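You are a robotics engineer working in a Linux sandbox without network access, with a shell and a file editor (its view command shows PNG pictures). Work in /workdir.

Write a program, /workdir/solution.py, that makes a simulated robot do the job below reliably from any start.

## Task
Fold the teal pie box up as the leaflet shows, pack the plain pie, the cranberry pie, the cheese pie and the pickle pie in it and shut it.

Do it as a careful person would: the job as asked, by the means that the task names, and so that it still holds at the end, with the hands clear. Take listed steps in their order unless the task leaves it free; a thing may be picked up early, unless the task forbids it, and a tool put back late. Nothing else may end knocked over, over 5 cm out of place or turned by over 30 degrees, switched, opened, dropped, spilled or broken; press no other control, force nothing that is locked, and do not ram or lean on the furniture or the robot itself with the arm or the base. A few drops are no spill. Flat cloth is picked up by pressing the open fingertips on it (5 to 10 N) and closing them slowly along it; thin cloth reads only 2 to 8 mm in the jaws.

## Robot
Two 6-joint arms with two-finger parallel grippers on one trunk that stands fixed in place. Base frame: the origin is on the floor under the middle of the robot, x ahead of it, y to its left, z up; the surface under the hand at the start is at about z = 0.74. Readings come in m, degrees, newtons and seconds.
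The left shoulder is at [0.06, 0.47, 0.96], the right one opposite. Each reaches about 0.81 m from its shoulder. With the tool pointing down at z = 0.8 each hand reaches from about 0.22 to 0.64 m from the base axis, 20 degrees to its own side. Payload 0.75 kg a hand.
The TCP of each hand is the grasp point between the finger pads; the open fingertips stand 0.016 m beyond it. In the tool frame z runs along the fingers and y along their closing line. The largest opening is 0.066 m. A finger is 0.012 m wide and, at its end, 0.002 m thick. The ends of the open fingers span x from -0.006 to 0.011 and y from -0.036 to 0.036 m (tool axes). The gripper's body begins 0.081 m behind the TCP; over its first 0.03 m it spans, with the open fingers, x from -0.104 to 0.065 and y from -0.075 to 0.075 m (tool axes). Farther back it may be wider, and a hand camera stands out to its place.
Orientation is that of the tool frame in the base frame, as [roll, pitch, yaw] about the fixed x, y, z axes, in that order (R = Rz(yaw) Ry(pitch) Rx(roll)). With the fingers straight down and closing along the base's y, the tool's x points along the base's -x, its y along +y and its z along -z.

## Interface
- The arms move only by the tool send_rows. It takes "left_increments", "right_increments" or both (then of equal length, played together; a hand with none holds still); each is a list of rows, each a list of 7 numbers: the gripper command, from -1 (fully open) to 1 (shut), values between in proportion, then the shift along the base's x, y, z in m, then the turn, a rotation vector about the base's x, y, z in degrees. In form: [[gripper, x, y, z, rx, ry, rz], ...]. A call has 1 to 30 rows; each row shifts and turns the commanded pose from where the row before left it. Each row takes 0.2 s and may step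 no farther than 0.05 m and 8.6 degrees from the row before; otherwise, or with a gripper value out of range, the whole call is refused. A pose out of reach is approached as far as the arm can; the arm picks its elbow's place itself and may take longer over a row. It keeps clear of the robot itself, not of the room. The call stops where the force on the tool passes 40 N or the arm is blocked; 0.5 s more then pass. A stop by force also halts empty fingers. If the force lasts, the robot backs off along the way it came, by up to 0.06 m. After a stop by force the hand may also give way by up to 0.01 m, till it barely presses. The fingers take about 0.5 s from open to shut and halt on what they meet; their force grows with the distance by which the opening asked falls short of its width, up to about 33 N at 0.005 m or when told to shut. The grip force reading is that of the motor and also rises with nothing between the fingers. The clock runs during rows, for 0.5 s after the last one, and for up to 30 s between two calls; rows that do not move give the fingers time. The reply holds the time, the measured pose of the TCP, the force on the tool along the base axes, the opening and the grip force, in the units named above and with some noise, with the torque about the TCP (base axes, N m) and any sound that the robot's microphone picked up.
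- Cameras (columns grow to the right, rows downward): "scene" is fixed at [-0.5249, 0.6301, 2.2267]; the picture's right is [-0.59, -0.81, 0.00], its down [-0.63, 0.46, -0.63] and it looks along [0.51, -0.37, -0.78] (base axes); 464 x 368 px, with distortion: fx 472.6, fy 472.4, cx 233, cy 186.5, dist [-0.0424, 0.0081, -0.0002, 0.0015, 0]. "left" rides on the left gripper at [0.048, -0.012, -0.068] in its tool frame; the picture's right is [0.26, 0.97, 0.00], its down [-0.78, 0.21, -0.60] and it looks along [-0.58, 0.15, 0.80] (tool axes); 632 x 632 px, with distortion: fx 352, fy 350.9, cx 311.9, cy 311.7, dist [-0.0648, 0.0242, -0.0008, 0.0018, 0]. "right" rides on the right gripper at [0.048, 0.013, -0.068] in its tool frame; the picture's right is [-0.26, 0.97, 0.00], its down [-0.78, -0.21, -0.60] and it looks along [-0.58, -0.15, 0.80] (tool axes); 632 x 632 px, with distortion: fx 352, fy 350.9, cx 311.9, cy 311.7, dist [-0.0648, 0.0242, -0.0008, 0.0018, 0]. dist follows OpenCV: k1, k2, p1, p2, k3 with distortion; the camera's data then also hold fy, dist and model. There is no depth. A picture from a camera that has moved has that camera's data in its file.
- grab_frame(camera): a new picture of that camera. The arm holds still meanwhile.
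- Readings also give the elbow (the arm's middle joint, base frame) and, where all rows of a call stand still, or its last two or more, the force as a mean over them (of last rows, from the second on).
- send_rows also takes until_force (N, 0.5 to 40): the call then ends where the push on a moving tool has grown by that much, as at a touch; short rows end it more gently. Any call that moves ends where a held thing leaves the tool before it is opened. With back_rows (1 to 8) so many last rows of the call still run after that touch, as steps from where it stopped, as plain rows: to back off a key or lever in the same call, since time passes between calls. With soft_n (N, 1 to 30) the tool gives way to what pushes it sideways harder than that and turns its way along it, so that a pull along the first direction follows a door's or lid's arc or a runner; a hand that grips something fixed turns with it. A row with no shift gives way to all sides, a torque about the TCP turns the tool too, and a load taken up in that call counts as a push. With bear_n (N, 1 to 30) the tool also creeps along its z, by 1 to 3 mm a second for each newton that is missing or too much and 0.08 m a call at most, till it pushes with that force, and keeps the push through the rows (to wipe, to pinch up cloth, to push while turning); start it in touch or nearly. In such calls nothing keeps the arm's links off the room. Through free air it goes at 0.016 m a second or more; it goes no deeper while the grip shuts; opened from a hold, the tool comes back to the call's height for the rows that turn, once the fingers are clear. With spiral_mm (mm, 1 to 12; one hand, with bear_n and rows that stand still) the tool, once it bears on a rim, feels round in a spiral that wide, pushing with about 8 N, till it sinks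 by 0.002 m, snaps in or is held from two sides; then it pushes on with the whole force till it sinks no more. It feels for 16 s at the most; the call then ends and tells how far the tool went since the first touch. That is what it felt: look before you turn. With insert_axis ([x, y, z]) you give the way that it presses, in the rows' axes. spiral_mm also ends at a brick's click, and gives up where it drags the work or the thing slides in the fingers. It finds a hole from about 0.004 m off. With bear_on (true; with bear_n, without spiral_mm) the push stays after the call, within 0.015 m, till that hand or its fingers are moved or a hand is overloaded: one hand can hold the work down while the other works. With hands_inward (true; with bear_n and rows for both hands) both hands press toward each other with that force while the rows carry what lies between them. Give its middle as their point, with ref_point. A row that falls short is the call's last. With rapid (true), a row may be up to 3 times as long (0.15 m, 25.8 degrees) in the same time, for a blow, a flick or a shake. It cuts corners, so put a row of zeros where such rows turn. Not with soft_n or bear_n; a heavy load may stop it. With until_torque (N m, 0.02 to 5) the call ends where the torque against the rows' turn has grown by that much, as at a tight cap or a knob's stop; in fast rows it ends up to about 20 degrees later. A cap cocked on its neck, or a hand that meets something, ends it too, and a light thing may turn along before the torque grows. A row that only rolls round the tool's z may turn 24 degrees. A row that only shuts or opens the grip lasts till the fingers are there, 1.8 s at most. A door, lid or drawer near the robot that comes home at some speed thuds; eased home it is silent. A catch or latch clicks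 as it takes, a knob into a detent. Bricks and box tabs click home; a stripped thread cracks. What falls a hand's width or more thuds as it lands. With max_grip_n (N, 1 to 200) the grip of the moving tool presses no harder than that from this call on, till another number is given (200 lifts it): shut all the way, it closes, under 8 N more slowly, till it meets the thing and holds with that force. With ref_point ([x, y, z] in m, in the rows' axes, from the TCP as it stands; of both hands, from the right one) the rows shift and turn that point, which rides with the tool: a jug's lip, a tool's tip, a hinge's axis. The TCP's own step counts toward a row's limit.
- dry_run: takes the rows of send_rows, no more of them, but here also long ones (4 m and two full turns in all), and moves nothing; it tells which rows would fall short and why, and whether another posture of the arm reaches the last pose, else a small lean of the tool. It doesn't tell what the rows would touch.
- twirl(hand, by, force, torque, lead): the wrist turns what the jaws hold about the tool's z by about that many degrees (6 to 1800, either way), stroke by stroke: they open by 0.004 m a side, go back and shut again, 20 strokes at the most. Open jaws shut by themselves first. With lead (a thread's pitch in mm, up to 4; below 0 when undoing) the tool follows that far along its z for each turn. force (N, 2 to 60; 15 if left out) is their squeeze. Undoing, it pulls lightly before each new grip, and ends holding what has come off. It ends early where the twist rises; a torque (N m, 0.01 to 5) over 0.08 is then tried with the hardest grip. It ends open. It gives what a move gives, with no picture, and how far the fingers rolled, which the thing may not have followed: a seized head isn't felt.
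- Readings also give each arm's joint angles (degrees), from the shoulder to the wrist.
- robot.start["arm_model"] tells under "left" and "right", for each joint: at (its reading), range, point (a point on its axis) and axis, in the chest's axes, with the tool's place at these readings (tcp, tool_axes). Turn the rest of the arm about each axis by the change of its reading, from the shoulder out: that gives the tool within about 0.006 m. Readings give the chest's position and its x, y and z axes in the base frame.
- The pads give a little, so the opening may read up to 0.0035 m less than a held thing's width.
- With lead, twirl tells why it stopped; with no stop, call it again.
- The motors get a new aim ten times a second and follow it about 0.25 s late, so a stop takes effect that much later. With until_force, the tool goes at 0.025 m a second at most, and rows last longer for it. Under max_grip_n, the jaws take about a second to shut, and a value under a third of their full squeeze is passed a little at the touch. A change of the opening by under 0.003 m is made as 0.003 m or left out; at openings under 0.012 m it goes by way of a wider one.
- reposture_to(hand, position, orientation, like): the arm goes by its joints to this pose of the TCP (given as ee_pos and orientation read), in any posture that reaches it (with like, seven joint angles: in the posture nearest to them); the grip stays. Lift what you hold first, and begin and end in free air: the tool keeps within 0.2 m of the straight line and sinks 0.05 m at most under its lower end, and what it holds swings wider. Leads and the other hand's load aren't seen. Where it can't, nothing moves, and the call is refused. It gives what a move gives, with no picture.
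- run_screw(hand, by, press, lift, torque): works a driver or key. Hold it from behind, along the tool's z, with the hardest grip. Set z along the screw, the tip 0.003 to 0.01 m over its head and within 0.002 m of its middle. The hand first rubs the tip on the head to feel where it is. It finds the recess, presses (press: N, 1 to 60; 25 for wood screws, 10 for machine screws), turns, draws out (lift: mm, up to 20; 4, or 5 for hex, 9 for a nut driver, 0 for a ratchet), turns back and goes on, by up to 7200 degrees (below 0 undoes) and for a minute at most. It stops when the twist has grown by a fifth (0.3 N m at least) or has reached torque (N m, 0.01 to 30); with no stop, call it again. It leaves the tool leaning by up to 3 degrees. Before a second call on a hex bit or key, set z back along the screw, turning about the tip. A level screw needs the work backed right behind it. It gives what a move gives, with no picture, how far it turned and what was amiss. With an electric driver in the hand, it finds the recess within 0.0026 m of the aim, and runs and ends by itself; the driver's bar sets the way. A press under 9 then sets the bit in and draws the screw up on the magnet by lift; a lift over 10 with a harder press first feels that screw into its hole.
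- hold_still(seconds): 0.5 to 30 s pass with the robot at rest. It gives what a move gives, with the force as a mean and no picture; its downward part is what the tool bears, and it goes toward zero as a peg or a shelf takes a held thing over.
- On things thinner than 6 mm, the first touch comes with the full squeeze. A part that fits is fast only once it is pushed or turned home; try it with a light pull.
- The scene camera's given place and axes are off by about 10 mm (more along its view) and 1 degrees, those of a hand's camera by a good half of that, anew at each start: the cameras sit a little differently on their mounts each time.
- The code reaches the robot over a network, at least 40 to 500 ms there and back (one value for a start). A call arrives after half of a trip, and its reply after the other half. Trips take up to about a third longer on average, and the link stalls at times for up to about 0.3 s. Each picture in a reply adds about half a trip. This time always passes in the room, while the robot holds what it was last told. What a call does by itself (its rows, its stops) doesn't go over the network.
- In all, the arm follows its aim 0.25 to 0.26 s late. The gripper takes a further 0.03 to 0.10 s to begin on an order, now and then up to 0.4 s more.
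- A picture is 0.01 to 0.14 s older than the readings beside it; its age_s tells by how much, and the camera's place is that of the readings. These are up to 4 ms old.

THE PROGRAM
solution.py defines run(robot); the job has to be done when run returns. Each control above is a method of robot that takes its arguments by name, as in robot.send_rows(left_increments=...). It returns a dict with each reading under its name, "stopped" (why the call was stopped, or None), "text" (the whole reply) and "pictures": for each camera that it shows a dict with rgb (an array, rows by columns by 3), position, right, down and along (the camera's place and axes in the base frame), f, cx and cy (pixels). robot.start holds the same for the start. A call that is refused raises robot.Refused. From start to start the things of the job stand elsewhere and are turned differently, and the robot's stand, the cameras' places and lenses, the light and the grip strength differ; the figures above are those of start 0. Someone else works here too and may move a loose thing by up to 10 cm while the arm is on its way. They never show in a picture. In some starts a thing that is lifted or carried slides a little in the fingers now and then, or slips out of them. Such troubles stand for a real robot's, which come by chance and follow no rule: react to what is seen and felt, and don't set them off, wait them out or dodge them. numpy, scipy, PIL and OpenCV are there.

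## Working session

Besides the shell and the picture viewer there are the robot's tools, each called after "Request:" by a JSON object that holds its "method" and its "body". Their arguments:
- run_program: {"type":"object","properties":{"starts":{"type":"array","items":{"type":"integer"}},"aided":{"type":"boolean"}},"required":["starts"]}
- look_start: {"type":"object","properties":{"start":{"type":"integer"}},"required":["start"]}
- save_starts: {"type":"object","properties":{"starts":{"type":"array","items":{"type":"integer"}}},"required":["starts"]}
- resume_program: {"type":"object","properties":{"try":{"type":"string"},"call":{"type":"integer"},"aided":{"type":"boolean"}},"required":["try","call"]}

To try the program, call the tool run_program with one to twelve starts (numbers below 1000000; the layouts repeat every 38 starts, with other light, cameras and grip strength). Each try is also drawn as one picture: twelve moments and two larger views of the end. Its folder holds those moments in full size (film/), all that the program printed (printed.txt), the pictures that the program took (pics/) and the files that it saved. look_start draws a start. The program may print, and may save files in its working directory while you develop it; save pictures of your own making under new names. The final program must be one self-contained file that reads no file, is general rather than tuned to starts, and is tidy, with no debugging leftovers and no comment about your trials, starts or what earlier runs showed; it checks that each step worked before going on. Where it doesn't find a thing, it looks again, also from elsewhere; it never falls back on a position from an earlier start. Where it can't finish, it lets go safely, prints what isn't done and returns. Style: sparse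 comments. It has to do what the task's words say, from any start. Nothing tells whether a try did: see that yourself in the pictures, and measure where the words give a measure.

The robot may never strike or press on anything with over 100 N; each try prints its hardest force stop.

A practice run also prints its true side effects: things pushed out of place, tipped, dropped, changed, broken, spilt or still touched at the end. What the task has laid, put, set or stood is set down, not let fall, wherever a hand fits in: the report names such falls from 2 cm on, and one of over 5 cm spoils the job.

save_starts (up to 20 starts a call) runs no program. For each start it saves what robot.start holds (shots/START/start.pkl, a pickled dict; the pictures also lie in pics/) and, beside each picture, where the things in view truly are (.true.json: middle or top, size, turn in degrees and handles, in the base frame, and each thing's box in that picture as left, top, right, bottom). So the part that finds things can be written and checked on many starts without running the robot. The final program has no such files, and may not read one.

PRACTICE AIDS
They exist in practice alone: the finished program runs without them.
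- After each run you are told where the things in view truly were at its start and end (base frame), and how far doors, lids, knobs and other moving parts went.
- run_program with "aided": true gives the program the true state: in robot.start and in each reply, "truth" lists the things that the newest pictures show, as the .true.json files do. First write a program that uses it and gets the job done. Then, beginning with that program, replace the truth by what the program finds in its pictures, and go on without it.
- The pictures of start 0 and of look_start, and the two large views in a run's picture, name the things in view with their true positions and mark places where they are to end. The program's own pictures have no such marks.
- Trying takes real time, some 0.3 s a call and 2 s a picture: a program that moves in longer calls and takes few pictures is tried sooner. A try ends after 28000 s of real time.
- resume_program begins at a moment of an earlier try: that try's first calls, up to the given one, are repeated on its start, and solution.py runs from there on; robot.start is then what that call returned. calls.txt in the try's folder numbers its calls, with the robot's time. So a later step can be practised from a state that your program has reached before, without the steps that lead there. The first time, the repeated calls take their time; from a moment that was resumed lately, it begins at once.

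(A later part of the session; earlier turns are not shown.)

```bash
cd /workdir && cat src/55_watch.py src/60_stroke.py
```

```text
# ---------------------------------------------------------------- keeping an eye on the carton

class Watcher(Cell):
    """Follows the carton's place and shape with the hands' cameras."""

    def __init__(self, robot):
        super().__init__(robot)
        self.wary, self.fixed = True, set()

    def carton_view(self, view):
        for top in [*self.pies.values(), *(self.box.at(*top) for top in self.box.cargo if self.box.angles["lid"] < 60)]:
            view.hide(top + PIE_RIMS, 4)
        return view

    def observe(self, hand, view=None):
        """Corrects the carton's place from where the hand stands."""
        slack = {name: 2.5 for name, angle in self.box.angles.items() if abs(angle) > 1 and name not in self.fixed}
        box, _, info = fit_carton([self.carton_view(view or self.look(hand))], self.box, (1.0, 0.2), (8.0, 4.0), slack, WIDE_SEARCH)
        if info["hits"] > 25 and info["share"] > 0.4:
            self.box = box
        elif info["free"] > 50 and self.wary:
            raise Astray("the carton is not where it was")

    def insight(self, hand, q, doubts):
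        """How much a picture from the joint angles q would tell about each doubtful crease and about the carton's place."""
        arm, view = self[hand], copy.copy(self.last_views[hand])
        view.T, view.hidden = arm.pose_at(q) @ arm.mount, np.zeros_like(view.hidden)
        for finger in (-1, 1):
            view.hide(apply(arm.pose_at(q), finger_points(MAX_OPEN, (finger,))), 5)
        self[self.other(hand)].cover(view, False)
        frames = self.box.frames()
        P, u, n, owner, free = visible_edges(self.carton_view(view), view.T, np.array(list(frames.values())))
        told, weight = [], np.where(free, 1.0, 0.15)
        for crease in doubts:
            turn = frames[crease] @ about(vec(*PANELS[crease][1], 0), PANELS[crease][2]) @ inv(frames[crease])
            shift = ((view.project(apply(turn, P)) - u) * n).sum(1).clip(-1, 1)
            told.append((weight * shift ** 2)[owner == NAMES.index(crease)].sum())
        return np.array(told + [weight[~MOVED_BY[owner][:, [CREASES.index(c) for c in doubts]].any(1)].sum() / 10])

    def inspect(self, hand, doubts, least=1):
        """Measures the carton from good viewpoints; doubts gives the range in which to seek the angle of each crease."""
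        doubts = {crease: span for crease, span in doubts.items() if crease not in self.fixed}
        target = np.mean([self.box.point(name, *OUTLINES[NAMES.index(name)].mean(0)) for name in (*doubts, "floor")], 0)
        distance = 300 if {"lid", "flap"} & set(doubts) or not doubts else 240
        options = [(q, self.insight(hand, q, doubts))
                   for q in self.vantages(hand, target, distance, lambda sights: 3 * (sights[:, 2] + 0.8) ** 2, 12)]
        views, told, box, info = [], 0.5, self.box, {"share": 0}
        while options and len(views) < 3:
            q, gain = options.pop(int(np.argmax([np.log(told + gain).mean() - np.abs(q - self[hand].aimed).max() / 250
                                                 for q, gain in options])))
            self.go(hand, q, MAX_OPEN)
            views.append(self.carton_view(self.look(hand)))
            told = told + gain
            box, info = measure(views, self.box, doubts)
            if info["share"] < 0.5:
                box, info = max((box, info), measure(views, search_carton(views, self.box), doubts), key=lambda fit: fit[1]["hits"])
            if len(views) >= least and info["share"] > 0.6 and \
                    all(info["crease_hits"][c] >= 8 and info["angle_sd"][c] < 2 for c in doubts):
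                break
        if info["share"] < 0.45:
            raise Astray("the carton was not made out")
        self.box = box
# ---------------------------------------------------------------- planning strokes

# The tool's pose, its opening, the force it gives, the carton's shape and the way in which the pushed panel goes.
Stop = namedtuple("Stop", "T opening push box way", defaults=[Z])
Plan = namedtuple("Plan", "cost hand finger stops hold")  # stops(box) gives the stroke; hold is the other hand's pose on the box
Course = namedtuple("Course", "hand stops joints told cost")
HOLDS = np.array([rot(Z * spin) @ rot(Y * tilt) @ aim(-Z, X) for spin in range(0, 360, 15) for tilt in range(-36, 37, 9)])
HOLD_FORCE, HOLD_READING, DRAG_FORCE, ARMS_APART = 22.0, 30.0, 12.0, 20.0


def standing(R, opening, finger, p):
    """The tool's pose with the lowest corner of a finger (or, for 0, the point between the two) at p."""
    points = finger_points(opening, (finger,) if finger else (-1, 1)) @ R.T
    t = R @ (fingertip(opening, finger) - X * TIP_WIDTH / 2 * np.clip(5 * R[2, 0], -1, 1))
    return pose(p - vec(t[0], t[1], points[:, 2].min()), R)


def touching(box, name, u, v, R, opening, finger, gap=0.0):
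    """The tool's pose with a fingertip over the point (u, v) of a panel, so that the finger just meets its outer face."""
    F = box.frames()[name]
    T = pose(apply(F, vec(u, v, 0)) - R @ fingertip(opening, finger), R)
    P = apply(inv(F) @ T, finger_points(opening, (finger,) if finger else (-1, 1), FINE_HULL))
    lines = EDGE_LINES[NAMES.index(name)]
    over = (P[:, :2] @ lines[:, :2].T + lines[:, 2] < 0.3).all(1)
    return pose(-F[:3, 2] * (P[over, 2].max(initial=0) + CARD / 2 + gap)) @ T


def shifted(T, d):
    return pose(d) @ T


def grasp_at(p, along, flip):
    """The tool's pose in the flat blank, closing across the card with its fingertips at p; finger flip is on the inner face."""
    return pose(p, np.stack([np.cross(flip * Z, along), flip * Z, along], 1)) @ pose(-fingertip(0))


def backed(stop, distance):
    return stop._replace(T=stop.T @ pose(-Z * distance))


def on_the_way(box, target):
    count = 4 + int(np.linalg.norm(rotvec(target @ inv(box.T))) / 12)
    return [box.moved(blend(box.T, target, t)) for t in np.linspace(0, 1, count)]


def drag_stops(box, target, hold):
    """The open fingertips, pressed on the flat blank, drag it to a place."""
    way, force = on_the_way(box, target), DRAG_FORCE * (0.3 * unit((target - box.T)[:3, 3]) - Z)

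    def stop(shape, height, push=NO_FORCE):
        return Stop(shifted(shape.T @ hold, Z * height), MAX_OPEN, push, shape)

    return [stop(box, 45), stop(box, 0), stop(box, 0, -Z * DRAG_FORCE)] + [stop(shape, 0, force) for shape in way] + \
        [stop(way[-1], height) for height in (0, 12, 45)]


def side_grasps(stops, s, places, *more):
    """Strokes (cost, finger, stops) in which the fingers take a standing side from above."""
    def stroke(v, lean, flip):
        grasp = grasp_at(vec(s * 107, v, 0), rot(Z * lean) @ X * -s, flip)

        def stop(shape, opening, height=0.0, push=NO_FORCE):
            return Stop(shifted(shape.frames()["side" + SIGN[s]] @ grasp, Z * height), opening, push, shape)

        def whole(box):
            held = stops(stop, box, s, *more)
            return [stop(box, 26, 45), stop(box, 26), stop(box, 0), *held, stop(held[-1].box, 26), stop(held[-1].box, 26, 45)]

        return whole

    return [(abs(v - places[0]) / 150 + (lean / 70) ** 2, 0, stroke(v, lean, flip)) for v in places for lean in range(-48, 49, 12) for flip in (-1, 1)]


def shove_stops(stop, box, _, target):
    """The carton is set down in another pose."""
    way = on_the_way(box, target)
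    return [stop(shape, 0, 3) for shape in way] + [stop(way[-1], 0)]


def tip_stops(stop, box, s):
    """The carton is tipped up on its other side, then set down and borne on."""
    down = box.bent({"side" + SIGN[s]: 92})
    return [stop(box.moved(box.T @ about(-s * 100 * X, -s * 10 * Y)), 0), stop(down, 0), stop(down, 0, push=-10 * Z), stop(down, 0)]


def counter(push):
    """What the holding hand gives while the other one pushes."""
    return -Z * HOLD_FORCE - 0.5 * push * [1, 1, 0]


def arms_gap(hand, Q, mate, others):
    """The least gap between two arms that go through lists of joint angles in step."""
    (P, radius), (O, _) = body(hand, Q, MAX_OPEN), body(mate, others, MAX_OPEN)
    return (np.linalg.norm(P[:, COARSE, None] - O[:, None, COARSE], axis=-1) - radius[COARSE, None] - radius[COARSE]).min()


class Planner(Watcher):
    """Chooses how the hands stand for a stroke, and plays it."""

    def __init__(self, robot):
        super().__init__(robot)
        self.holding, self.in_vain, self.last_way = {}, [], None

    def reachable(self, hand, points, cost, opening=0.0, finger=0, orientations=ORIENTATIONS):
        """(cost, orientation) for those tool orientations with which a fingertip gets to all the points."""
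        R = orientations[np.isfinite(cost)]
        T = poses(np.array(points)[:, None] - R @ fingertip(opening, finger), R)
        room = ease(inverses(hand, T) - self[hand].errors[:6]).min(0)
        bulk = np.einsum("...ij,kj->...ki", T[..., :3, :3], BALL_CENTRE[ON_HAND]) + T[..., None, :3, 3]
        free = gap_to_blocks(bulk, BALL_RADIUS[ON_HAND], self.fixtures).min((0, 2)) > 5
        cost = cost[np.isfinite(cost)] + 6 / np.maximum(room, 1)
        return [(k, r) for k, r, ok in zip(cost, R, free & (room > 2)) if ok]

    def joints_along(self, hand, stops):
        Q = inverses(hand, np.array([s.T for s in stops]))
        smooth = np.abs(np.diff(Q, axis=0)).max(initial=0) < 90
        return Q if smooth and ease(Q - self[hand].error_at(Q[len(Q) // 2])).min() > 2 else None

    def room_along(self, hand, Q, stops, touched):
        """The least gap, beyond what is needed, between the arm and all that it is not to touch on its way."""
        least, n = np.inf, len(BALLS) - 2
        for q, stop in zip(Q, stops):
            P, radius = body(hand, q, stop.opening)
            P, radius = P[0, 2:], radius[2:]
            least = min(least, gap_to_blocks(P, radius, self.fixtures).min() - 7, (P[:n, 2] - radius[:n]).min() - TABLE - 6,
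                        gap_to_blocks(P[:n], radius[:n], panel_blocks(stop.box)).min() - 5,
                        gap_to_blocks(P[n:], 0, panel_blocks(stop.box, touched)).min() - 3,
                        P[P[:, 2] < TABLE + 1.5, 0].min(initial=np.inf) - self.table_edge)
            if least < 0:
                break
        return least

    def hold_options(self, hand, spots, target=None):
        """Ways to press the carton on the table with both open fingertips, best first, as (cost, pose in the box frame)."""
        options = []
        for k, spot in spots:
            points = [self.box.at(*spot, CARD), self.box.at(*spot, 50)] + ([] if target is None else [apply(target, vec(*spot, CARD))])
            options += [(c, inv(self.box.T) @ standing(R, MAX_OPEN, 0, points[0]))
                        for c, R in self.reachable(hand, points, k + 0.3 * (1 + HOLDS[:, 2, 2]), MAX_OPEN, 0, HOLDS)]
        options.sort(key=lambda o: o[0])
        now = self.holding.get(hand)
        if now is not None:
            options[:0] = [(k / 2, now) for k, spot in spots if np.linalg.norm(apply(now, fingertip(0))[:2] - spot) < 8][:1]
        return options

    def course(self, hand, stops, touched, finger=0):
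        """The true joint angles and the commands along a stroke, with a cost for how tight it is; None if it does not fit."""
        Q = self.joints_along(hand, stops)
        room = -1 if Q is None else self.room_along(hand, Q, stops, touched)
        if room < 0:
            return None
        told = self[hand].commands(Q, [s.push for s in stops], finger)
        if gap_to_self(hand, told, max(s.opening for s in stops)).min() < 7 or ease(told).min() < 0:
            return None
        twist = max(abs(np.cross(s.T[:3, 3] - SHOULDER[hand], s.push)[2]) for s in stops) / 1000 / STIFFNESS[0] / MOST_STRAIN
        return Course(hand, stops, Q, told, 2 / (room + 2) + 4 / max(ease(Q).min(), 2) + 3 * max(twist - 0.85, 0))

    def fitting(self, hand, options, touched, tries):
        """Of the strokes (cost, finger, stops), best first, those that fit and differ from each other, each with its course."""
        tried = []
        for cost, finger, make in sorted(options, key=lambda o: o[0])[:8 * tries]:
            if len(tried) >= tries:
                return
            stops = make(self.box)
            T = stops[len(stops) // 2].T
            if all(np.abs((T - other)[:3] / [0.2, 0.2, 0.2, 20]).max() >= 1 for other in tried):
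                course = self.course(hand, stops, touched, finger)
                if course:
                    tried.append(T)
                    again = sum((hand, finger) == way[:2] and np.linalg.norm(rotvec(stops[0].T @ way[2])) < 20 for way in self.in_vain)
                    yield Plan(cost + course.cost + 0.7 * again, hand, finger, make, None), course

    def holder_for(self, course, holds):
        """The first of the holds (costs, poses, joints, bodies) that keeps clear of the working arm and of the raised panels."""
        mate, stops = self[self.other(course.hand)], course.stops
        P, radius = body(course.hand, course.joints, MAX_OPEN)
        few = np.linspace(0, len(P) - 1, 4).astype(int)
        raised = list({T.round(1).tobytes(): (T, half) for s in stops for T, half in panel_blocks(s.box, s.box.lying())}.values())
        costs, poses_, joints, bodies = holds
        index = np.flatnonzero(gap_between(bodies[:, BULKY], radius[BULKY], P[few][:, BULKY].reshape(-1, 3),
                                           np.tile(radius[BULKY], 4)).min(1) > ARMS_APART)
        for chunk in np.array_split(index, len(index) // 25 + 1):
            chunk = chunk[gap_between(bodies[chunk][:, COARSE], radius[COARSE], P[:, COARSE].reshape(-1, 3),
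                                      np.tile(radius[COARSE], len(P))).min(1, initial=np.inf) > ARMS_APART]
            for i in chunk[gap_to_blocks(bodies[chunk], radius, raised).min(1, initial=np.inf) > 8][:4]:
                told = mate.commands(joints[[i] * len(stops[::2])], [counter(s.push) for s in stops[::2]])
                if gap_to_self(mate.hand, told, MAX_OPEN).min() > 7 and ease(told).min() > 0 and \
                        arms_gap(course.hand, course.told[::2], mate.hand, told) > 2:
                    return costs[i], poses_[i]
        return np.inf, None

    def holds(self, hand, spots):
        """The ways to hold the carton that keep clear of the room, as arrays of costs, poses, joints and bodies."""
        found, n = self.hold_options(hand, spots), len(BALLS)
        costs, poses_ = np.array([k for k, _ in found]), [T for _, T in found]
        joints = inverses(hand, self.box.T @ np.array(poses_).reshape(-1, 4, 4)) if found else np.zeros((0, 6))
        bodies, radius = body(hand, joints, MAX_OPEN)
        fits = np.flatnonzero((gap_to_blocks(bodies[:, 2:], radius[2:], self.fixtures).min(1) > 8) &
                              ((bodies[:, :n, 2] - radius[:n]).min(1) > TABLE + 8))
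        return costs[fits], [poses_[i] for i in fits], joints[fits], bodies[fits]

    def choose(self, hand, options, touched, spots=None, tries=14, beat=np.inf):
        """The best of the strokes (cost, finger, stops) that fits, with a place for the other hand to hold the carton."""
        holds, best = None, None
        for plan, course in self.fitting(hand, [o for o in options if o[0] < beat], touched, tries):
            if plan.cost - course.cost >= beat + 0.7 * len(self.in_vain):
                break
            if spots and plan.cost < beat:
                holds = holds or self.holds(self.other(hand), spots)
                extra, hold = self.holder_for(course, holds)
                plan = plan._replace(cost=plan.cost + extra, hold=hold)
            if plan.cost < beat:
                best, beat = plan, plan.cost
        return best

    def apart(self, one, other):
        """Whether the arms keep clear of each other wherever in their strokes they are."""
        P, Q = (inverses(plan.hand, np.array([stop.T for stop in plan.stops(self.box)[::2]])) for plan in (one, other))
        return arms_gap(one.hand, np.repeat(P, len(Q), 0), other.hand, np.tile(Q, (len(P), 1))) > ARMS_APART

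    def best_of(self, groups):
        """The best plan over groups of (hand, options, touched, spots); None if there is none."""
        best = None
        for group in sorted((g for g in groups if g[1]), key=lambda g: min(o[0] for o in g[1])):
            best = self.choose(*group, beat=best.cost if best else np.inf) or best
        return best

    def let_go(self, hand):
        if self.holding.pop(hand, None) is not None:
            self.move(hand, [self[hand].T, shifted(self[hand].T, Z * 12), shifted(self[hand].T, Z * 45)], step=8)

    def arrange(self, goals):
        """Brings one or both hands to (pose, opening) through free air, getting the other arm out of the way if need be."""
        joints = {h: self[h].joints_for(T) for h, (T, _) in goals.items()}
        order = list(goals)
        if len(order) == 2 and self.clearance(order[0], joints[order[0]], blocks=[])[0] < 25:
            order.reverse()
        for hand in order:
            mate = self.other(hand)
            if mate not in self.holding and self.clearance(hand, joints[hand], blocks=[], table=False)[0] < 4:
                self.park(mate)
            self.go(hand, joints[hand], goals[hand][1], margin=20)

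    def press_down(self, hand, hold):
        T = self.box.T @ hold
        self[hand].finger = 0
        self.move(hand, [shifted(T, Z * 8), T, (T, -Z * HOLD_FORCE)], step=6)
        self[hand].brace(HOLD_READING)
        self.holding[hand] = hold

    def take_up(self, plan):
        """Sets the holding hand down and brings the working hand to the start of its stroke."""
        hand, mate, first = plan.hand, self.other(plan.hand), plan.stops(self.box)[0]
        self.let_go(hand)
        if plan.hold is None or plan.hold is not self.holding.get(mate):
            self.let_go(mate)
        if plan.hold is not None and mate not in self.holding:
            self.arrange({mate: (shifted(self.box.T @ plan.hold, Z * 45), MAX_OPEN), hand: (first.T, first.opening)})
            self.observe(mate)
            self.press_down(mate, plan.hold)
        else:
            self.arrange({hand: (first.T, first.opening)})
        self[hand].finger, self.last_way = plan.finger, (hand, plan.finger, inv(first.T))

    def begin(self, plan):
        """Gets ready for a stroke, looks where the carton is and returns the stops."""
        self.take_up(plan)
        self.observe(plan.hand)
        return plan.stops(self.box)

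    def stroke(self, hand, stops, step=5.0, turn=3.0, **options):
        """Plays the stops, while a holding hand pushes back."""
        track, start = [], None
        for stop in stops:
            track += self.track(hand, [(stop.T, stop.push)], stop.opening, step, turn, start)
            start = track[-1]
        tracks, mate = {hand: track}, self[self.other(hand)]
        if mate.hand in self.holding:
            tracks[mate.hand] = [(mate.aimed, mate.grip, counter(push)) for _, _, push in track]
        self.play(tracks, **options)
        if mate.hand in self.holding:
            if np.linalg.norm(mate.lag) > 14:
                raise Astray("the holding hand slipped")
            if np.linalg.norm(mate.force) > 35:
                mate.brace(mate.force[2] - 3)

    def duet(self, stops, step=5.0, turn=3.0):
        """Plays equally long lists of stops on both hands in step."""
        tracks = {hand: [] for hand in stops}
        for both in zip(*stops.values()):
            parts = [self.track(hand, [(stop.T, stop.push)], stop.opening, step, turn, track[-1] if track else None)
                     for (hand, track), stop in zip(tracks.items(), both)]
            count = max(map(len, parts))
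            for track, part in zip(tracks.values(), parts):
                track += [part[(k * len(part)) // count] for k in range(count)]
        self.play(tracks)

    def drive(self, hand, stops, step=4.0, follow=False):
        """Pushes through the stops, aiming farther or less far as the finger lags or leads. False if it slipped off."""
        arm, extra, deeper = self[hand], 0.0, 0.0
        for stop in stops:
            across = unit(stop.push - (stop.push @ stop.way) * stop.way) * follow
            self.stroke(hand, [stop._replace(T=shifted(stop.T, extra * stop.way + deeper * across))], step=step)
            lag = arm.lag - extra * stop.way
            if lag @ stop.way < -22 or np.linalg.norm(lag) > 26:
                return False
            give = arm.give(stop.way)
            extra = np.clip(extra + 0.7 * lag @ stop.way, -give * max(stop.push @ stop.way, 0), min(7 * give + 4, 24))
            deeper = np.clip(deeper - 0.8 * lag @ across, -4, 10)
        return True

    def pause(self, seconds):
        for part in np.diff(np.r_[np.arange(0, seconds, 30), seconds]):
            self.take(self.robot.hold_still(seconds=max(float(part), 0.5)))

    def back_off(self, hand):
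        """Lets go of whatever the hand holds or touches and draws back along the fingers."""
        arm = self[hand]
        if hand in self.holding:
            self.let_go(hand)
        elif self.clearance(hand, arm.joints, arm.opening)[0] < 12:
            opening = min(arm.opening + 18, MAX_OPEN) if arm.opening > arm.grip + 1 else arm.grip
            self.stroke(hand, [Stop(arm.T, opening, NO_FORCE, None)] * 3 + [Stop(arm.T @ pose(-Z * 50), opening, NO_FORCE, None)])

    def play_plan(self, plan, peak=0, seconds=0):
        """Plays a stroke, waiting for the fingers where they open or shut, and holds the stop with the index peak."""
        stops = self.begin(plan)
        for part in (stops[:peak + 1], stops[peak + 1:]):
            batch = []
            for stop in part:
                if abs(stop.opening - (batch[-1].opening if batch else self[plan.hand].grip)) > 18:
                    self.stroke(plan.hand, batch + [stop] * 3, step=6, turn=4)
                    batch = []
                else:
                    batch.append(stop)
            if batch:
                self.stroke(plan.hand, batch, step=6, turn=4)
            self.pause(seconds)
            seconds = 0
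        self.box = stops[-1].box
        return plan.hand

    def upright_sides(self):
        return [s for s in SIGN if self.box.angles["side" + SIGN[s]] > 70]

    def leeway(self, box):
        """How far a carton lies within bounds: on the table, off the other things and, where it stands up, off the platform."""
        P = box.outline()
        return min(gap_to_blocks(P, 0, [TRUNK] + self.things + [pie_block(top) for top in self.pies.values()]).min() - 20,
                   P[P[:, 2] > TABLE + 20, 0].min(initial=np.inf) - 190, min(box.T[0, 3], P[:, 0].mean() + 20) - self.table_edge - 50)

    def free_slide(self, box, target):
        least = min(self.leeway(box), 0) - 8
        return self.leeway(box.moved(target)) >= 0 and all(self.leeway(shape) >= least for shape in on_the_way(box, target)[1:-1])

    def places(self, spots):
        """Poses to which the carton can be brought, those nearest to one of the spots (x, y, yaw) first."""
        here, scale = vec(*self.box.T[:2, 3], self.box.yaw), vec(35, 60, 13)
        if cos(here[2]) < 0:
            spots = [(x, -y, 180 - yaw) for x, y, yaw in spots]
        yaws = np.arange(-32, 33, 8.0) + 180 * (cos(here[2]) < 0) if self.upright_sides() else here[2:]
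        grid = lattice(np.arange(280, 501, 15.0), np.arange(-200, 261, 20.0), yaws)

        def apart(a, b):
            return np.linalg.norm(np.c_[(a - b)[:, :2], wrap((a - b)[:, 2])] / scale, axis=1)

        tried = here[None]
        for place in grid[np.argsort(np.min([apart(grid, spot) for spot in spots], 0) + 0.1 * apart(grid, here))]:
            if apart(tried, place).min() > 0.75 and self.free_slide(self.box, Carton(*place).T):
                tried = np.vstack([tried, place])
                yield self.box.moved(Carton(*place).T)

    def plan_slide(self, target):
        """A plan to bring the carton to a pose: by a side if one is up, else by dragging it."""
        if self.upright_sides():
            return self.best_of([(hand, side_grasps(shove_stops, s, (30, 0, -30, 55), target), ["side" + SIGN[s]], None, 9)
                                 for s in self.upright_sides() for hand in HANDS])
        spots = [(abs(x) / 150 + abs(y - 45) / 150, vec(x, y)) for x in (-30, 0, 30) for y in (45, 0, 80, -45)]
        return self.best_of([(hand, [(k, 0, lambda box, hold=hold: drag_stops(box, target, hold)) for k, hold in self.hold_options(hand, spots, target)],
                              self.box.lying(), None, 8) for hand in HANDS])

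    def slide_box(self, target):
        """Brings the carton to a pose. False if neither hand can."""
        plan = self.plan_slide(target)
        if plan:
            for hand in HANDS:
                self.let_go(hand)
            self.park(self.other(plan.hand))
            self.inspect(self.play_plan(plan), {})
        return plan is not None

    def ways_round(self):
        """Lists of poses by way of which the carton can be turned, where it has room, till its lid points to the left."""
        start = self.box.yaw % 360
        ways = product((0, 360), (0, -40, 40), lattice(np.arange(300, 481, 15.0), np.arange(60, 341, 20.0)))
        for end, pivot, spot in sorted(ways, key=lambda way: np.linalg.norm(way[2] - (385, 150)) + abs(way[1])):
            legs = [Carton(*spot, yaw).T @ pose(-Y * pivot) for yaw in np.linspace(start, end, 2 + int(abs(end - start) / 70))]
            if all(self.leeway(self.box.moved(T)) >= 6 for T in legs[1:]) and \
                    all(self.free_slide(self.box.moved(A), B) for A, B in zip([self.box.T] + legs, legs)):
                yield legs

    def turn_round(self):
        """Turns a carton that lies the other way round, if it can be done; the arms get at it better then."""
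        here = self.box
        for legs in islice(self.ways_round(), 12 * (cos(here.yaw) < 0.7)):
            for T in legs:
                if not self.plan_slide(T):
                    self.box = here
                    break
                self.box = here.moved(T)
            else:
                self.box = here
                return all(map(self.slide_box, legs))

    def situate(self, planner, spots, good):
        """A plan for a stroke. Where the best one costs more than good, the carton is first brought to a better place."""
        plan = planner()
        for slack in (0.35, 0.8, np.inf):
            if plan and plan.cost < good + slack:
                return plan
            here, better, bar = self.box, [], plan.cost - 0.35 if plan else np.inf
            for count, self.box in enumerate(list(islice(self.places(spots), 30))):
                trial = planner()
                if trial and trial.cost < bar:
                    better, bar = [self.box.T] + better, trial.cost
                if min(bar, plan.cost if plan else np.inf) < good + 0.08 * count:
                    break
            self.box = here
            if not any(map(self.slide_box, better)):
                break
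            plan = planner()
        if plan is None:
            raise Astray("no way to reach the carton")
        return plan
```

```bash
cd /workdir && cat src/70_fold.py src/75_lid.py
```

```text
# ---------------------------------------------------------------- folding

HOOK_OPENING, WRING_FORCE = 44.0, 14.0
LOCKED = {"front": 89.5, "ridge": 80.0, "inner": 99.0} | {name + n: 90.0 for name in ("side", "fear") for n in SIGN.values()}
CREASE_LENGTH = {name: 40.0 if "ear" in name else 160.0 if name[:4] in ("wing", "flap") else 176.0 for name in CREASES}

# A free edge by which a crease is folded: its panel, the way to the crease, places along it with the spots for the
# holding hand, and how far the creases in between give under the load.
Edge = namedtuple("Edge", "crease panel inward places flex")


def rest_after(peak):
    return max(0.6 * (peak - 15), 0.7 * peak - 18, 0)


def side_edge(s):
    return Edge("side" + SIGN[s], "side" + SIGN[s], -s * X, [
        (vec(s * 131.85, y), [(abs(dx - 25) / 60 + (abs(v - y) / 60) ** 2, vec(-s * dx, v))
                              for dx in (10, 40) for v in range(-75, 76, 25) if abs(v - y) <= 80]) for y in (-60, 0, 60)], {})


def floor_spots(*ys):
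    return [(abs(x) / 80 + k / 10, vec(x, y)) for k, y in enumerate(ys) for x in (-25, 0, 25)]


def front_edge(x=0.0, spots=floor_spots(30, 0, 55)):
    return Edge("front", "inner", Y, [(vec(x, -185.3), spots)], {"ridge": 7, "inner": 7})


def lid_edge(crease, flex):
    return Edge(crease, "flap", -Y, [(vec(x, 346.2), floor_spots(0, -25, 25, -45)) for x in (0, -30, 30)], flex)


def loaded(box, edge, angle, load=1.0):
    """The carton with an edge's crease at an angle and the creases in between bent by a share of the full load."""
    return box.bent({edge.crease: angle} | {c: box.angles[c] + k * min(load, 1) for c, k in edge.flex.items()})


def pad_cost(box, inward, finger, lean_wanted):
    """How well each tool orientation turns a finger's pad to an edge, leaning back from it like a spatula."""
    pad = -finger * ORIENTATIONS[:, :, 1]
    lean = np.degrees(np.arcsin(pad[:, 2]))
    askew = np.degrees(np.arccos(np.clip(unit(pad[:, :2]) @ box.way(*inward)[:2], -1, 1)))
    roll = np.degrees(np.arcsin(np.abs(ORIENTATIONS[:, 2, 0])))
    cost = ((lean - lean_wanted) / 16) ** 2 + (askew / 22) ** 2 + (roll / 45) ** 2
    return np.where((lean > 7) & (lean < lean_wanted + 14) & (askew < 26), cost, np.inf)


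def nip_cost(box, inward, finger):
    """The lowest corner of the fingertip has to meet the edge first: a higher one slips over it."""
    corner = -np.sign(ORIENTATIONS[:, 2:, 0]) * ORIENTATIONS[:, :, 0] * TIP_WIDTH
    ahead = corner @ box.way(*inward)
    return np.where((ahead > 0.9) & (corner[:, 2] < -0.9), pad_cost(box, inward, finger, 14) + ((ahead - 1.8) / 4) ** 2, np.inf)


def hook_cost(box, inward, finger):
    return pad_cost(box, inward, finger, 25)


def crease_force(box, crease, p, bend=60.0):
    """The force at p that holds a crease bent so far beyond its rest."""
    F = box.frames()[crease]
    way = np.cross(F[:3, :3] @ PANELS[crease][2], p - apply(F, vec(*PANELS[crease][1], 0)))
    return way / (way @ way) * CREASE_LENGTH[crease] * np.clip(bend / 36, 0, 1.15)


def nip_stops(box, edge, place, R, finger, top, preload):
    """A fingertip presses on the cut edge of a flat panel and takes it up by friction."""
    inward, start = box.way(*edge.inward), box.angles[edge.crease]
    p = box.point(edge.panel, *place, -CARD / 2)
    gap = max(p[2] - TABLE, 0)
    under, down = min(gap, 7) * (0.25 * inward - Z), -Z * (gap < 7)

    def stop(p, push=NO_FORCE, shape=box, way=Z):
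        return Stop(standing(R, HOOK_OPENING, finger, p + under), HOOK_OPENING, push, shape, way)

    stops = [stop(p - inward * 11 + Z * 36), stop(p - inward * 7), stop(p - inward * 7, 3 * down), stop(p, inward + 2 * down),
             stop(p, inward * preload + 2 * down)]
    for angle in np.linspace(start, top, 8)[1:]:
        shape = loaded(box, edge, angle, (angle - start) / 20)
        p = shape.point(edge.panel, *place, -CARD / 2)
        lift = crease_force(shape, edge.crease, p, 2.4 * (angle - start))
        chord = unit(np.cross(box.way(*PANELS[edge.crease][2]), lift))
        stops.append(stop(p, chord * preload + lift, shape, unit(lift)))
    after = box.bent({c: max(rest_after(shape.angles[c]), box.angles[c]) for c in (edge.crease, *edge.flex)})
    return stops + [stop(p, NO_FORCE, shape), stop(p - inward * 20 + Z * 12, NO_FORCE, after)]


def hooked(box, edge, place, R, finger, gap=0.0, depth=13.0):
    """The tool's pose with a finger reaching round a panel's free edge to its outer face."""
    F = box.frames()[edge.panel][:3, :3]
    pad = -finger * R[:, 1]
    share = pad @ F[:, 2] if pad @ F @ edge.inward > 0 else 1.0
    for d in np.arange(depth, -1, -0.7):
        T = touching(box, edge.panel, *(place + edge.inward[:2] * d * share), R, HOOK_OPENING, finger)
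        if apply(T, finger_points(HOOK_OPENING))[:, 2].min() > TABLE - 0.3:
            break
    return shifted(T, -box.way(*edge.inward) * gap)


def hook_stops(box, edge, place, R, finger, peak, depth=13.0):
    """A finger gets behind a panel that stands ajar and folds it to the peak angle. The last four stops let it go."""
    start, pad = box.angles[edge.crease], -finger * R[:, 1]
    up = unit(np.cross(pad, box.way(*PANELS[edge.crease][2])))
    up *= np.sign(up[2])
    first, gap = hooked(box, edge, place, R, finger, 7, depth), box.point(edge.panel, *place)[2] - TABLE - 2.5
    down = -3 * Z * (gap < depth)
    stops = [Stop(shifted(first, up * (depth + 20)), HOOK_OPENING, NO_FORCE, box), Stop(first, HOOK_OPENING, down, box)]
    for angle in np.r_[start, start + 5, np.linspace(start + 12, peak, int((peak - start) / 14) + 1)]:
        shape = loaded(box, edge, angle, (angle - start) / 12)
        F = shape.frames()[edge.panel][:3, :3]
        along = F @ edge.inward
        T = hooked(shape, edge, place, R, finger, depth=np.interp(-pad @ along, [-0.55, 0], [min(gap, depth), depth]))
        force = crease_force(shape, edge.crease, apply(T, fingertip(HOOK_OPENING, finger)), (angle - start + 3) * (1 + (start < 25)))
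        force += unit(force) * np.clip(0.5 * (angle - 132), 0, 7) * edge.crease.startswith("side")
        slope = np.clip(1.2 * (pad @ along) / max(pad @ unit(force), 0.05), 0, 2.0)
        push = force + along * (np.linalg.norm(force) + 0.5) * slope + down * (angle == start)
        stops.append(Stop(T, HOOK_OPENING, push, shape, unit(force)))
    rest = rest_after(peak)
    for angle, load in (((2 * peak + rest) / 3, 0.5), ((peak + 2 * rest) / 3, 0.2), (rest, 0)):
        shape = loaded(box, edge, angle, load)
        T = hooked(shape, edge, place, R, finger, 6 * (angle == rest), depth)
        stops.append(Stop(T, HOOK_OPENING, load * crease_force(shape, edge.crease, apply(T, fingertip(HOOK_OPENING, finger))), shape))
    return stops + [Stop(shifted(stops[-1].T, up * (depth + 25)), HOOK_OPENING, NO_FORCE, shape)]


def prop_stops(box, edge, *how):
    """A finger gets under the front edge of the carton while it is tipped up, and breaks the front crease once it is down."""
    return hook_stops(box.bent({"front": 13}), edge, *how, peak=44, depth=18)


def ear_spot(ear, reach=40.0, height=15.0):
    return (1 if ear[-1] == "+" else -1) * (86.5 + height), (1 if ear[0] == "b" else -1) * (88.3 + reach)


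def ear_cost(box, ear, finger):
    """The fingertip has to meet an ear first: a push high up tips the side in and jams the ear on the floor."""
    ribs = np.array([(x, finger * y, -1) for x in (0.206, -0.362) for y in (0, 0.425)])
    normals = np.array([box.bent({ear: a}).frames()[ear][:3, 2] for a in (0, 35)])
    overhang = np.einsum("nij,rj,ki->nrk", ORIENTATIONS, ribs, normals).max((1, 2))
    facing = -finger * ORIENTATIONS[:, :, 1] @ normals[0]
    tilt = np.degrees(np.arccos(-ORIENTATIONS[:, 2, 2]))
    return np.where((overhang < 0.06) & (facing > 0.6) & (tilt < 43), (tilt / 40) ** 2 + 4 * np.maximum(overhang + 0.05, 0), np.inf)


def ear_stops(box, ear, R, finger, peak):
    """A finger sweeps an ear round its upright crease."""
    start, rest = box.angles[ear], rest_after(peak)
    up = unit(Z - R[:, 2])

    def stop(angle, load, gap=0.0, lift=0.0):
        shape = box.bent({ear: angle})
        push = load * crease_force(shape, ear, shape.point(ear, *ear_spot(ear)))
        return Stop(shifted(touching(shape, ear, *ear_spot(ear), R, HOOK_OPENING, finger, gap), up * lift), HOOK_OPENING, push, shape)

    return [stop(start, 0, 12, 50), stop(start, 0, 12)] + [stop(a, a > start) for a in np.linspace(start, peak, 9)] + \
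        [stop((2 * peak + rest) / 3, 0.5), stop((peak + 2 * rest) / 3, 0), stop(rest, 0, 7), stop(rest, 0, 7, 50)]


def roll_stops(box, u, roll, finger, lean):
    """One finger rolls the inner wall over the front wall; the other backs the front wall up, and the two squeeze low down."""
    start, rolled = min(box.angles["front"], 80), box.angles["ridge"] + box.angles["inner"]
    astride = rolled > 65

    def stop(front, total, load=1.0, gap=0.0, lift=0.0):
        ridge = np.interp(total, [0, rolled, max(rolled + 40, 115), 180], [0, box.angles["ridge"], 70, 90])
        shape = box.bent({"front": front, "ridge": ridge, "inner": total - ridge})
        tilt = np.interp(total, [100, 165], [lean, 0])
        R = box.T[:3, :3] @ rot(X * (tilt + (90 - front) * astride)) @ rot(Y * roll) @ aim(-Z, -finger * X)
        T = touching(shape, "inner", u, -143.5 - np.interp(total, [110, 147], [20, 32]), R, 0, finger, gap)
        height = apply(inv(shape.frames()["front"]) @ T, fingertip(0))[2]
        opening = np.clip((height + CARD / 2 + 1) / cos(tilt) + gap, 42 * (total < 90 and not astride), 62)
        T = shifted(T, lift * (-R[:, 2] if astride else Z)) @ pose(-Y * finger * opening / 2)
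        force = load * crease_force(shape, "front" if front < 90 else "ridge", apply(T, fingertip(opening, finger)))
        return Stop(T, opening, force * [0, 0, 1] if total > 100 and front == 90 else force, shape)

    def squeeze(y, z, opening, wring=0):
        R = box.T[:3, :3] @ rot(-X * wring) @ rot(Y * roll) @ aim(-Z, -finger * X)
        return Stop(pose(box.at(u, y, z) - R @ fingertip(0), R), opening, NO_FORCE, box.bent(LOCKED))

    last = [squeeze(*s) for s in ((-81, 12, 25), (-84, 10, 18), (-88, 11, 0), (-88, 11, 0, 12), (-88, 11, 24), (-88, 65, 24))]
    if rolled > 150 and start == 80:
        return [squeeze(-81, 65, 36), squeeze(-81, 20, 34)] + last
    rolled = min(rolled, 130)
    return [stop(start, rolled, 0, 8, 42), stop(start, rolled, 0, 8)] + \
        [stop(a, rolled + 13 * (a - start) / (90 - start), (a - start) / (90 - start)) for a in np.linspace(start, 89.9, 4)] + \
        [stop(90, total) for total in np.linspace(min(rolled + 28, 144), 147, 10 - int(rolled / 18))] + last


class Folder(Planner):
    wrung = 0

    def plan_edge(self, edge, stops, angles, cost, hands=HANDS, **how):
        """The best plan, over places, hands and fingers, for a stroke on a free edge."""
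        groups, turn = [], self.box.T[:3, :3].T
        for (place, spots), hand in product(edge.places, hands):
            points = [loaded(self.box, edge, a, a != angles[0]).point(edge.panel, *place) for a in angles]
            options = [(k, finger, lambda box, R=turn @ R, finger=finger, place=place: stops(box, edge, place, box.T[:3, :3] @ R, finger, **how))
                       for finger in (1, -1) for k, R in self.reachable(hand, points, cost(self.box, edge.inward, finger), HOOK_OPENING, finger)]
            groups.append((hand, options, [edge.panel, edge.crease], spots))
        return self.best_of(groups)

    def plan_nip(self, edge, top, preload):
        return self.plan_edge(edge, nip_stops, (0, top), nip_cost, top=top, preload=preload)

    def plan_hook(self, edge, peak):
        start = self.box.angles[edge.crease]
        return self.plan_edge(edge, hook_stops, (start, (start + peak) / 2, peak), hook_cost, peak=peak)

    def plan_prop(self):
        """The best plan for getting under the flat front wall, with the other hand's plan for tipping the carton as its hold."""
        plans = []
        for s, hand in product(self.upright_sides(), HANDS):
            tip = self.choose(hand, side_grasps(tip_stops, s, (0, -25, 25)), ["side" + SIGN[s]], tries=6)
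            plan = tip and self.plan_edge(front_edge(s * 48, None), prop_stops, (13, 44), lambda *how: pad_cost(*how, 36), [self.other(hand)])
            if plan and self.apart(plan, tip):
                plans.append(plan._replace(cost=plan.cost + tip.cost, hold=tip))
        return min(plans, key=lambda plan: plan.cost, default=None)

    def plan_ear(self, ear, peak):
        turn, end = self.box.T[:3, :3].T, np.sign(ear_spot(ear)[1])
        points = [self.box.bent({ear: a}).point(ear, *ear_spot(ear)) for a in (0, 70, peak)]
        spots = floor_spots(-end * 20, -end * 50) + (floor_spots(90) if end < 0 else [])
        return self.best_of([(hand, [(k, finger, lambda box, R=turn @ R, finger=finger: ear_stops(box, ear, box.T[:3, :3] @ R, finger, peak))
                                     for finger in (1, -1) for k, R in self.reachable(
                                         hand, points, ear_cost(self.box, ear, finger), HOOK_OPENING, finger)], [ear], spots)
                             for hand in HANDS])

    def plan_roll(self):
        options = [((roll / 30) ** 2 + abs(u) / 30 + abs(lean - 22) / 20, finger, lambda box, how=(u, roll, finger, lean): roll_stops(box, *how))
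                   for u in (0, -20, 20) for roll in range(-40, 41, 10) for finger in (1, -1) for lean in (22, 12)]
        return self.best_of([(hand, options, ["front", "ridge", "inner"], floor_spots(50, 25, 75)) for hand in HANDS])

    def nip(self, plan):
        stops = self.begin(plan)
        for part in (stops[1:3], stops[3:4], stops[4:5]):
            self.stroke(plan.hand, part, step=3.5)
        if self.drive(plan.hand, stops[5:-2], step=3, follow=True):
            self.stroke(plan.hand, stops[-2:])
            self.box = stops[-1].box
        return plan.hand

    def hook(self, plan, seconds):
        stops = self.begin(plan)
        self.stroke(plan.hand, stops[1:2])
        if self.drive(plan.hand, stops[2:-4] + stops[-5:-4]):
            self.pause(seconds)
            self.stroke(plan.hand, stops[-4:], step=7)
            self.box = stops[-1].box
        return plan.hand

    def prop(self, plan):
        hand, mate = plan.hand, plan.hold.hand
        stops, tips = self.begin(plan._replace(hold=None)), self.begin(plan.hold)
        self.stroke(mate, tips[1:2] + tips[2:3] * 5 + tips[3:4], step=4)
        self.stroke(hand, stops[1:3], step=4)
        self.stroke(mate, tips[4:6], step=4)
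        if self.drive(hand, stops[3:-4]):
            self.stroke(hand, stops[-4:], step=7)
            self.box = stops[-1].box
        self.stroke(mate, tips[6:7] + tips[7:8] * 3 + tips[8:])
        return hand

    def sweep(self, plan, seconds):
        stops = self.begin(plan)
        self.stroke(plan.hand, stops[:-4])
        self.pause(seconds)
        self.stroke(plan.hand, stops[-4:], step=7)
        self.box = stops[-1].box
        return plan.hand

    def latch(self, hand, upright, wrung):
        """Squeezes the double wall thin, then wrings it, which drives the tabs down into their slots."""
        arm = self[hand]
        for cycle in range(3):
            start = upright._replace(T=blend(upright.T, wrung.T, -0.35 * (cycle > 0)))
            for squeeze in range(4):
                if squeeze == 0 or arm.opening > 9.5:
                    again = [start._replace(opening=arm.opening + 4)] * 3 * (cycle + squeeze > 0)
                    self.stroke(hand, again + [start] * 8, max_grip_n=FULL_FORCE)
            if self.heard.count("click") < 2:
                self.stroke(hand, [start] * 6 + [start._replace(T=blend(start.T, wrung.T, t)) for t in np.linspace(0, 1, 16)] + [wrung] * 4,
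                            max_grip_n=WRING_FORCE)
            if self.heard.count("click") >= 2:
                break
        self.wrung += 1

    def roll(self, plan):
        """Rolls the inner wall in and squeezes it till its tabs click home."""
        stops, arm = self.begin(plan), self[plan.hand]
        if self.box.angles["front"] < 80:
            self.heard, self.wrung = "", 0
        self.stroke(plan.hand, stops[:2])
        for stop in stops[2:-4]:
            self.stroke(plan.hand, [stop], step=3)
            if arm.lag[2] < (-10 if stop.push.any() else -13):
                self.stroke(plan.hand, [Stop(shifted(arm.T, self.box.way(0, -y, z)), 46, NO_FORCE, None)
                                        for y, z in ((0, 0), (10, 25), (30, 55))])
                return plan.hand
        self.latch(plan.hand, *stops[-4:-2])
        self.stroke(plan.hand, stops[-2:-1] * 4 + stops[-1:], max_grip_n=FULL_FORCE)
        self.box, self.fixed = stops[-1].box, {"ridge", "inner"} if "click" in self.heard or self.wrung > 2 else set()
        return plan.hand
# ---------------------------------------------------------------- the lid

# For each panel that hangs on the lid: the way out from its crease, and points on the crease with the side to reach them from.
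HEMS = {"wing" + SIGN[s]: (s * X, [(vec(s * 82.1, y, 0), s) for y in (279, 270)]) for s in SIGN} | {
    "flap": (Y, [(vec(x, 309.6, 0), side) for x in (0, -35, 35) for side in (1, -1)])}
HEM_WIDTH = 36.6


def raise_stops(box, u, lean, flip, bend, pull):
    """The fingers take the lid by its flap and pull on it as they swing it up, which brings the back wall along."""
    grasp = grasp_at(vec(u, 322, 0), rot(Z * lean) @ -Y, flip)

    def stop(back, lid, opening=0, force=0.0):
        shape = box.bent({"back": back, "lid": lid, "flap": np.interp(back + lid, [80, 118], [0, -bend])})
        return Stop(shape.frames()["flap"] @ grasp, opening, shape.frames()["lid"][:3, :3] @ vec(0, force, 0.12 * force), shape)

    back, lid = box.angles["back"], box.angles["lid"]
    lifted = stop(back, max(lid, 36 - back), 44)
    first = lifted._replace(T=shifted(lifted.T, box.point("flap", u, 322) - lifted.box.point("flap", u, 322)), box=box)
    last = stop(46, lid + 6, 26)
    return [backed(first, 45), first, lifted, lifted._replace(opening=0)] + \
        [stop(b, 28, force=pull) for b in np.linspace(back + 8, 90, 8)] + \
        [stop(76, 22, force=pull / 2), stop(62, 18), stop(46, lid + 6), last, backed(last, 45)]


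def bend_stops(box, panel, point, lean, flip, lower, peak):
    """The fingers take a wing or the flap by its faces and turn it in, laying the lid back by a share meanwhile."""
    out = HEMS[panel][0]
    grasp = grasp_at(point + out * 19, rot(Z * lean) @ -out, flip)
    start, rest = box.angles[panel], rest_after(peak)

    def stop(angle, opening=0):
        keep = 1 - lower * np.clip((angle - start) / (peak - start), 0, 1)
        shape = box.bent({panel: angle, "back": box.angles["back"] * keep, "lid": box.angles["lid"] * keep})
        return Stop(shape.frames()[panel] @ grasp, opening, NO_FORCE, shape)

    return [backed(stop(start, 36), 42), stop(start, 36)] + [stop(a) for a in np.linspace(start, peak, 9)] + \
        [stop(a) for a in np.linspace(peak, rest, 4)[1:]] + [stop(rest, 22), backed(stop(rest, 22), 42)]


def clamp_stops(box, panel, point, lean, flip, most, peak, reach=29.0):
    """One finger on the back of the lid and one on a standing wing or flap squeeze the corner between them flat."""
    out, F = HEMS[panel][0], box.frames()["lid"]
    start = box.angles[panel]

    def stop(angle, force=0.0, above=0.0, behind=0.0):
        tip = min(90 - angle / 2, most)
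        turn = rot(np.cross(Z, out) * tip)
        R = turn @ grasp_at(point, rot(Z * lean) @ -out, flip)[:3, :3]
        p = point + out * (reach * cos(angle) + CARD / 2 * sin(angle)) + Z * (reach * sin(angle) - CARD / 2 * cos(angle))
        width = (p[2] + CARD / 2) / cos(tip) + behind + np.interp(angle, [95, 125], [3, -1.5])
        p = p + np.sign(R[:, 0] @ turn @ out) * R[:, 0] * TIP_WIDTH / 2 + turn @ Z * (above - width) / 2
        return Stop(F @ pose(p, R) @ pose(-fingertip(0)), min(width + above, MAX_OPEN), F[:3, :3] @ -out * force, box.bent({panel: angle}))

    first, last = stop(start, 0, 11, 5), stop(peak, 0, 38, 6)._replace(box=box.bent({panel: rest_after(peak)}))
    return [backed(first, 55), first] + \
        [stop(a, np.interp(a, [start, start + 15, 115, 135], [0, 3, 3, 0])) for a in np.linspace(start, peak, 12)] + [last, backed(last, 60)]


class LidFolder(Folder):
    def plan_raise(self, pull):
        options = [(abs(u) / 40 + (lean / 45) ** 2 + bend / 40, 0, lambda box, how=(u, lean, flip, bend): raise_stops(box, *how, pull))
                   for u in (0, -25, 25) for lean in range(-45, 46, 15) for flip in (-1, 1) for bend in (0, 15, 30)]
        return self.best_of([(hand, options, ["flap"], floor_spots(10, -10, -30), 30) for hand in HANDS])

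    def plan_bend(self, panel, peak):
        lowers = (0, 0.4, 0.8) if panel == "flap" else (0,)
        options = [((lean / 130) ** 2 + lower + i / 10, 0, lambda box, how=(point, side * lean, flip, lower): bend_stops(box, panel, *how, peak))
                   for i, (point, side) in enumerate(HEMS[panel][1]) for lean in range(0, 76, 5) for flip in (-1, 1) for lower in lowers]
        return self.best_of([(hand, options, [panel], floor_spots(10, -10, -30), 30) for hand in HANDS])

    def plan_clamp(self, panel, peak):
        options = [((lean / 130) ** 2 + i / 10 + (50 - most) / 30, 0, lambda box, how=(point, side * lean, flip, most): clamp_stops(box, panel, *how, peak))
                   for i, (point, side) in enumerate(HEMS[panel][1]) for lean in range(0, 71, 10) for flip in (-1, 1) for most in (50, 40, 30)]
        return self.best_of([(hand, options, [panel, "lid"] + ["flap"], floor_spots(10, -10, -30), 30) for hand in HANDS])
```

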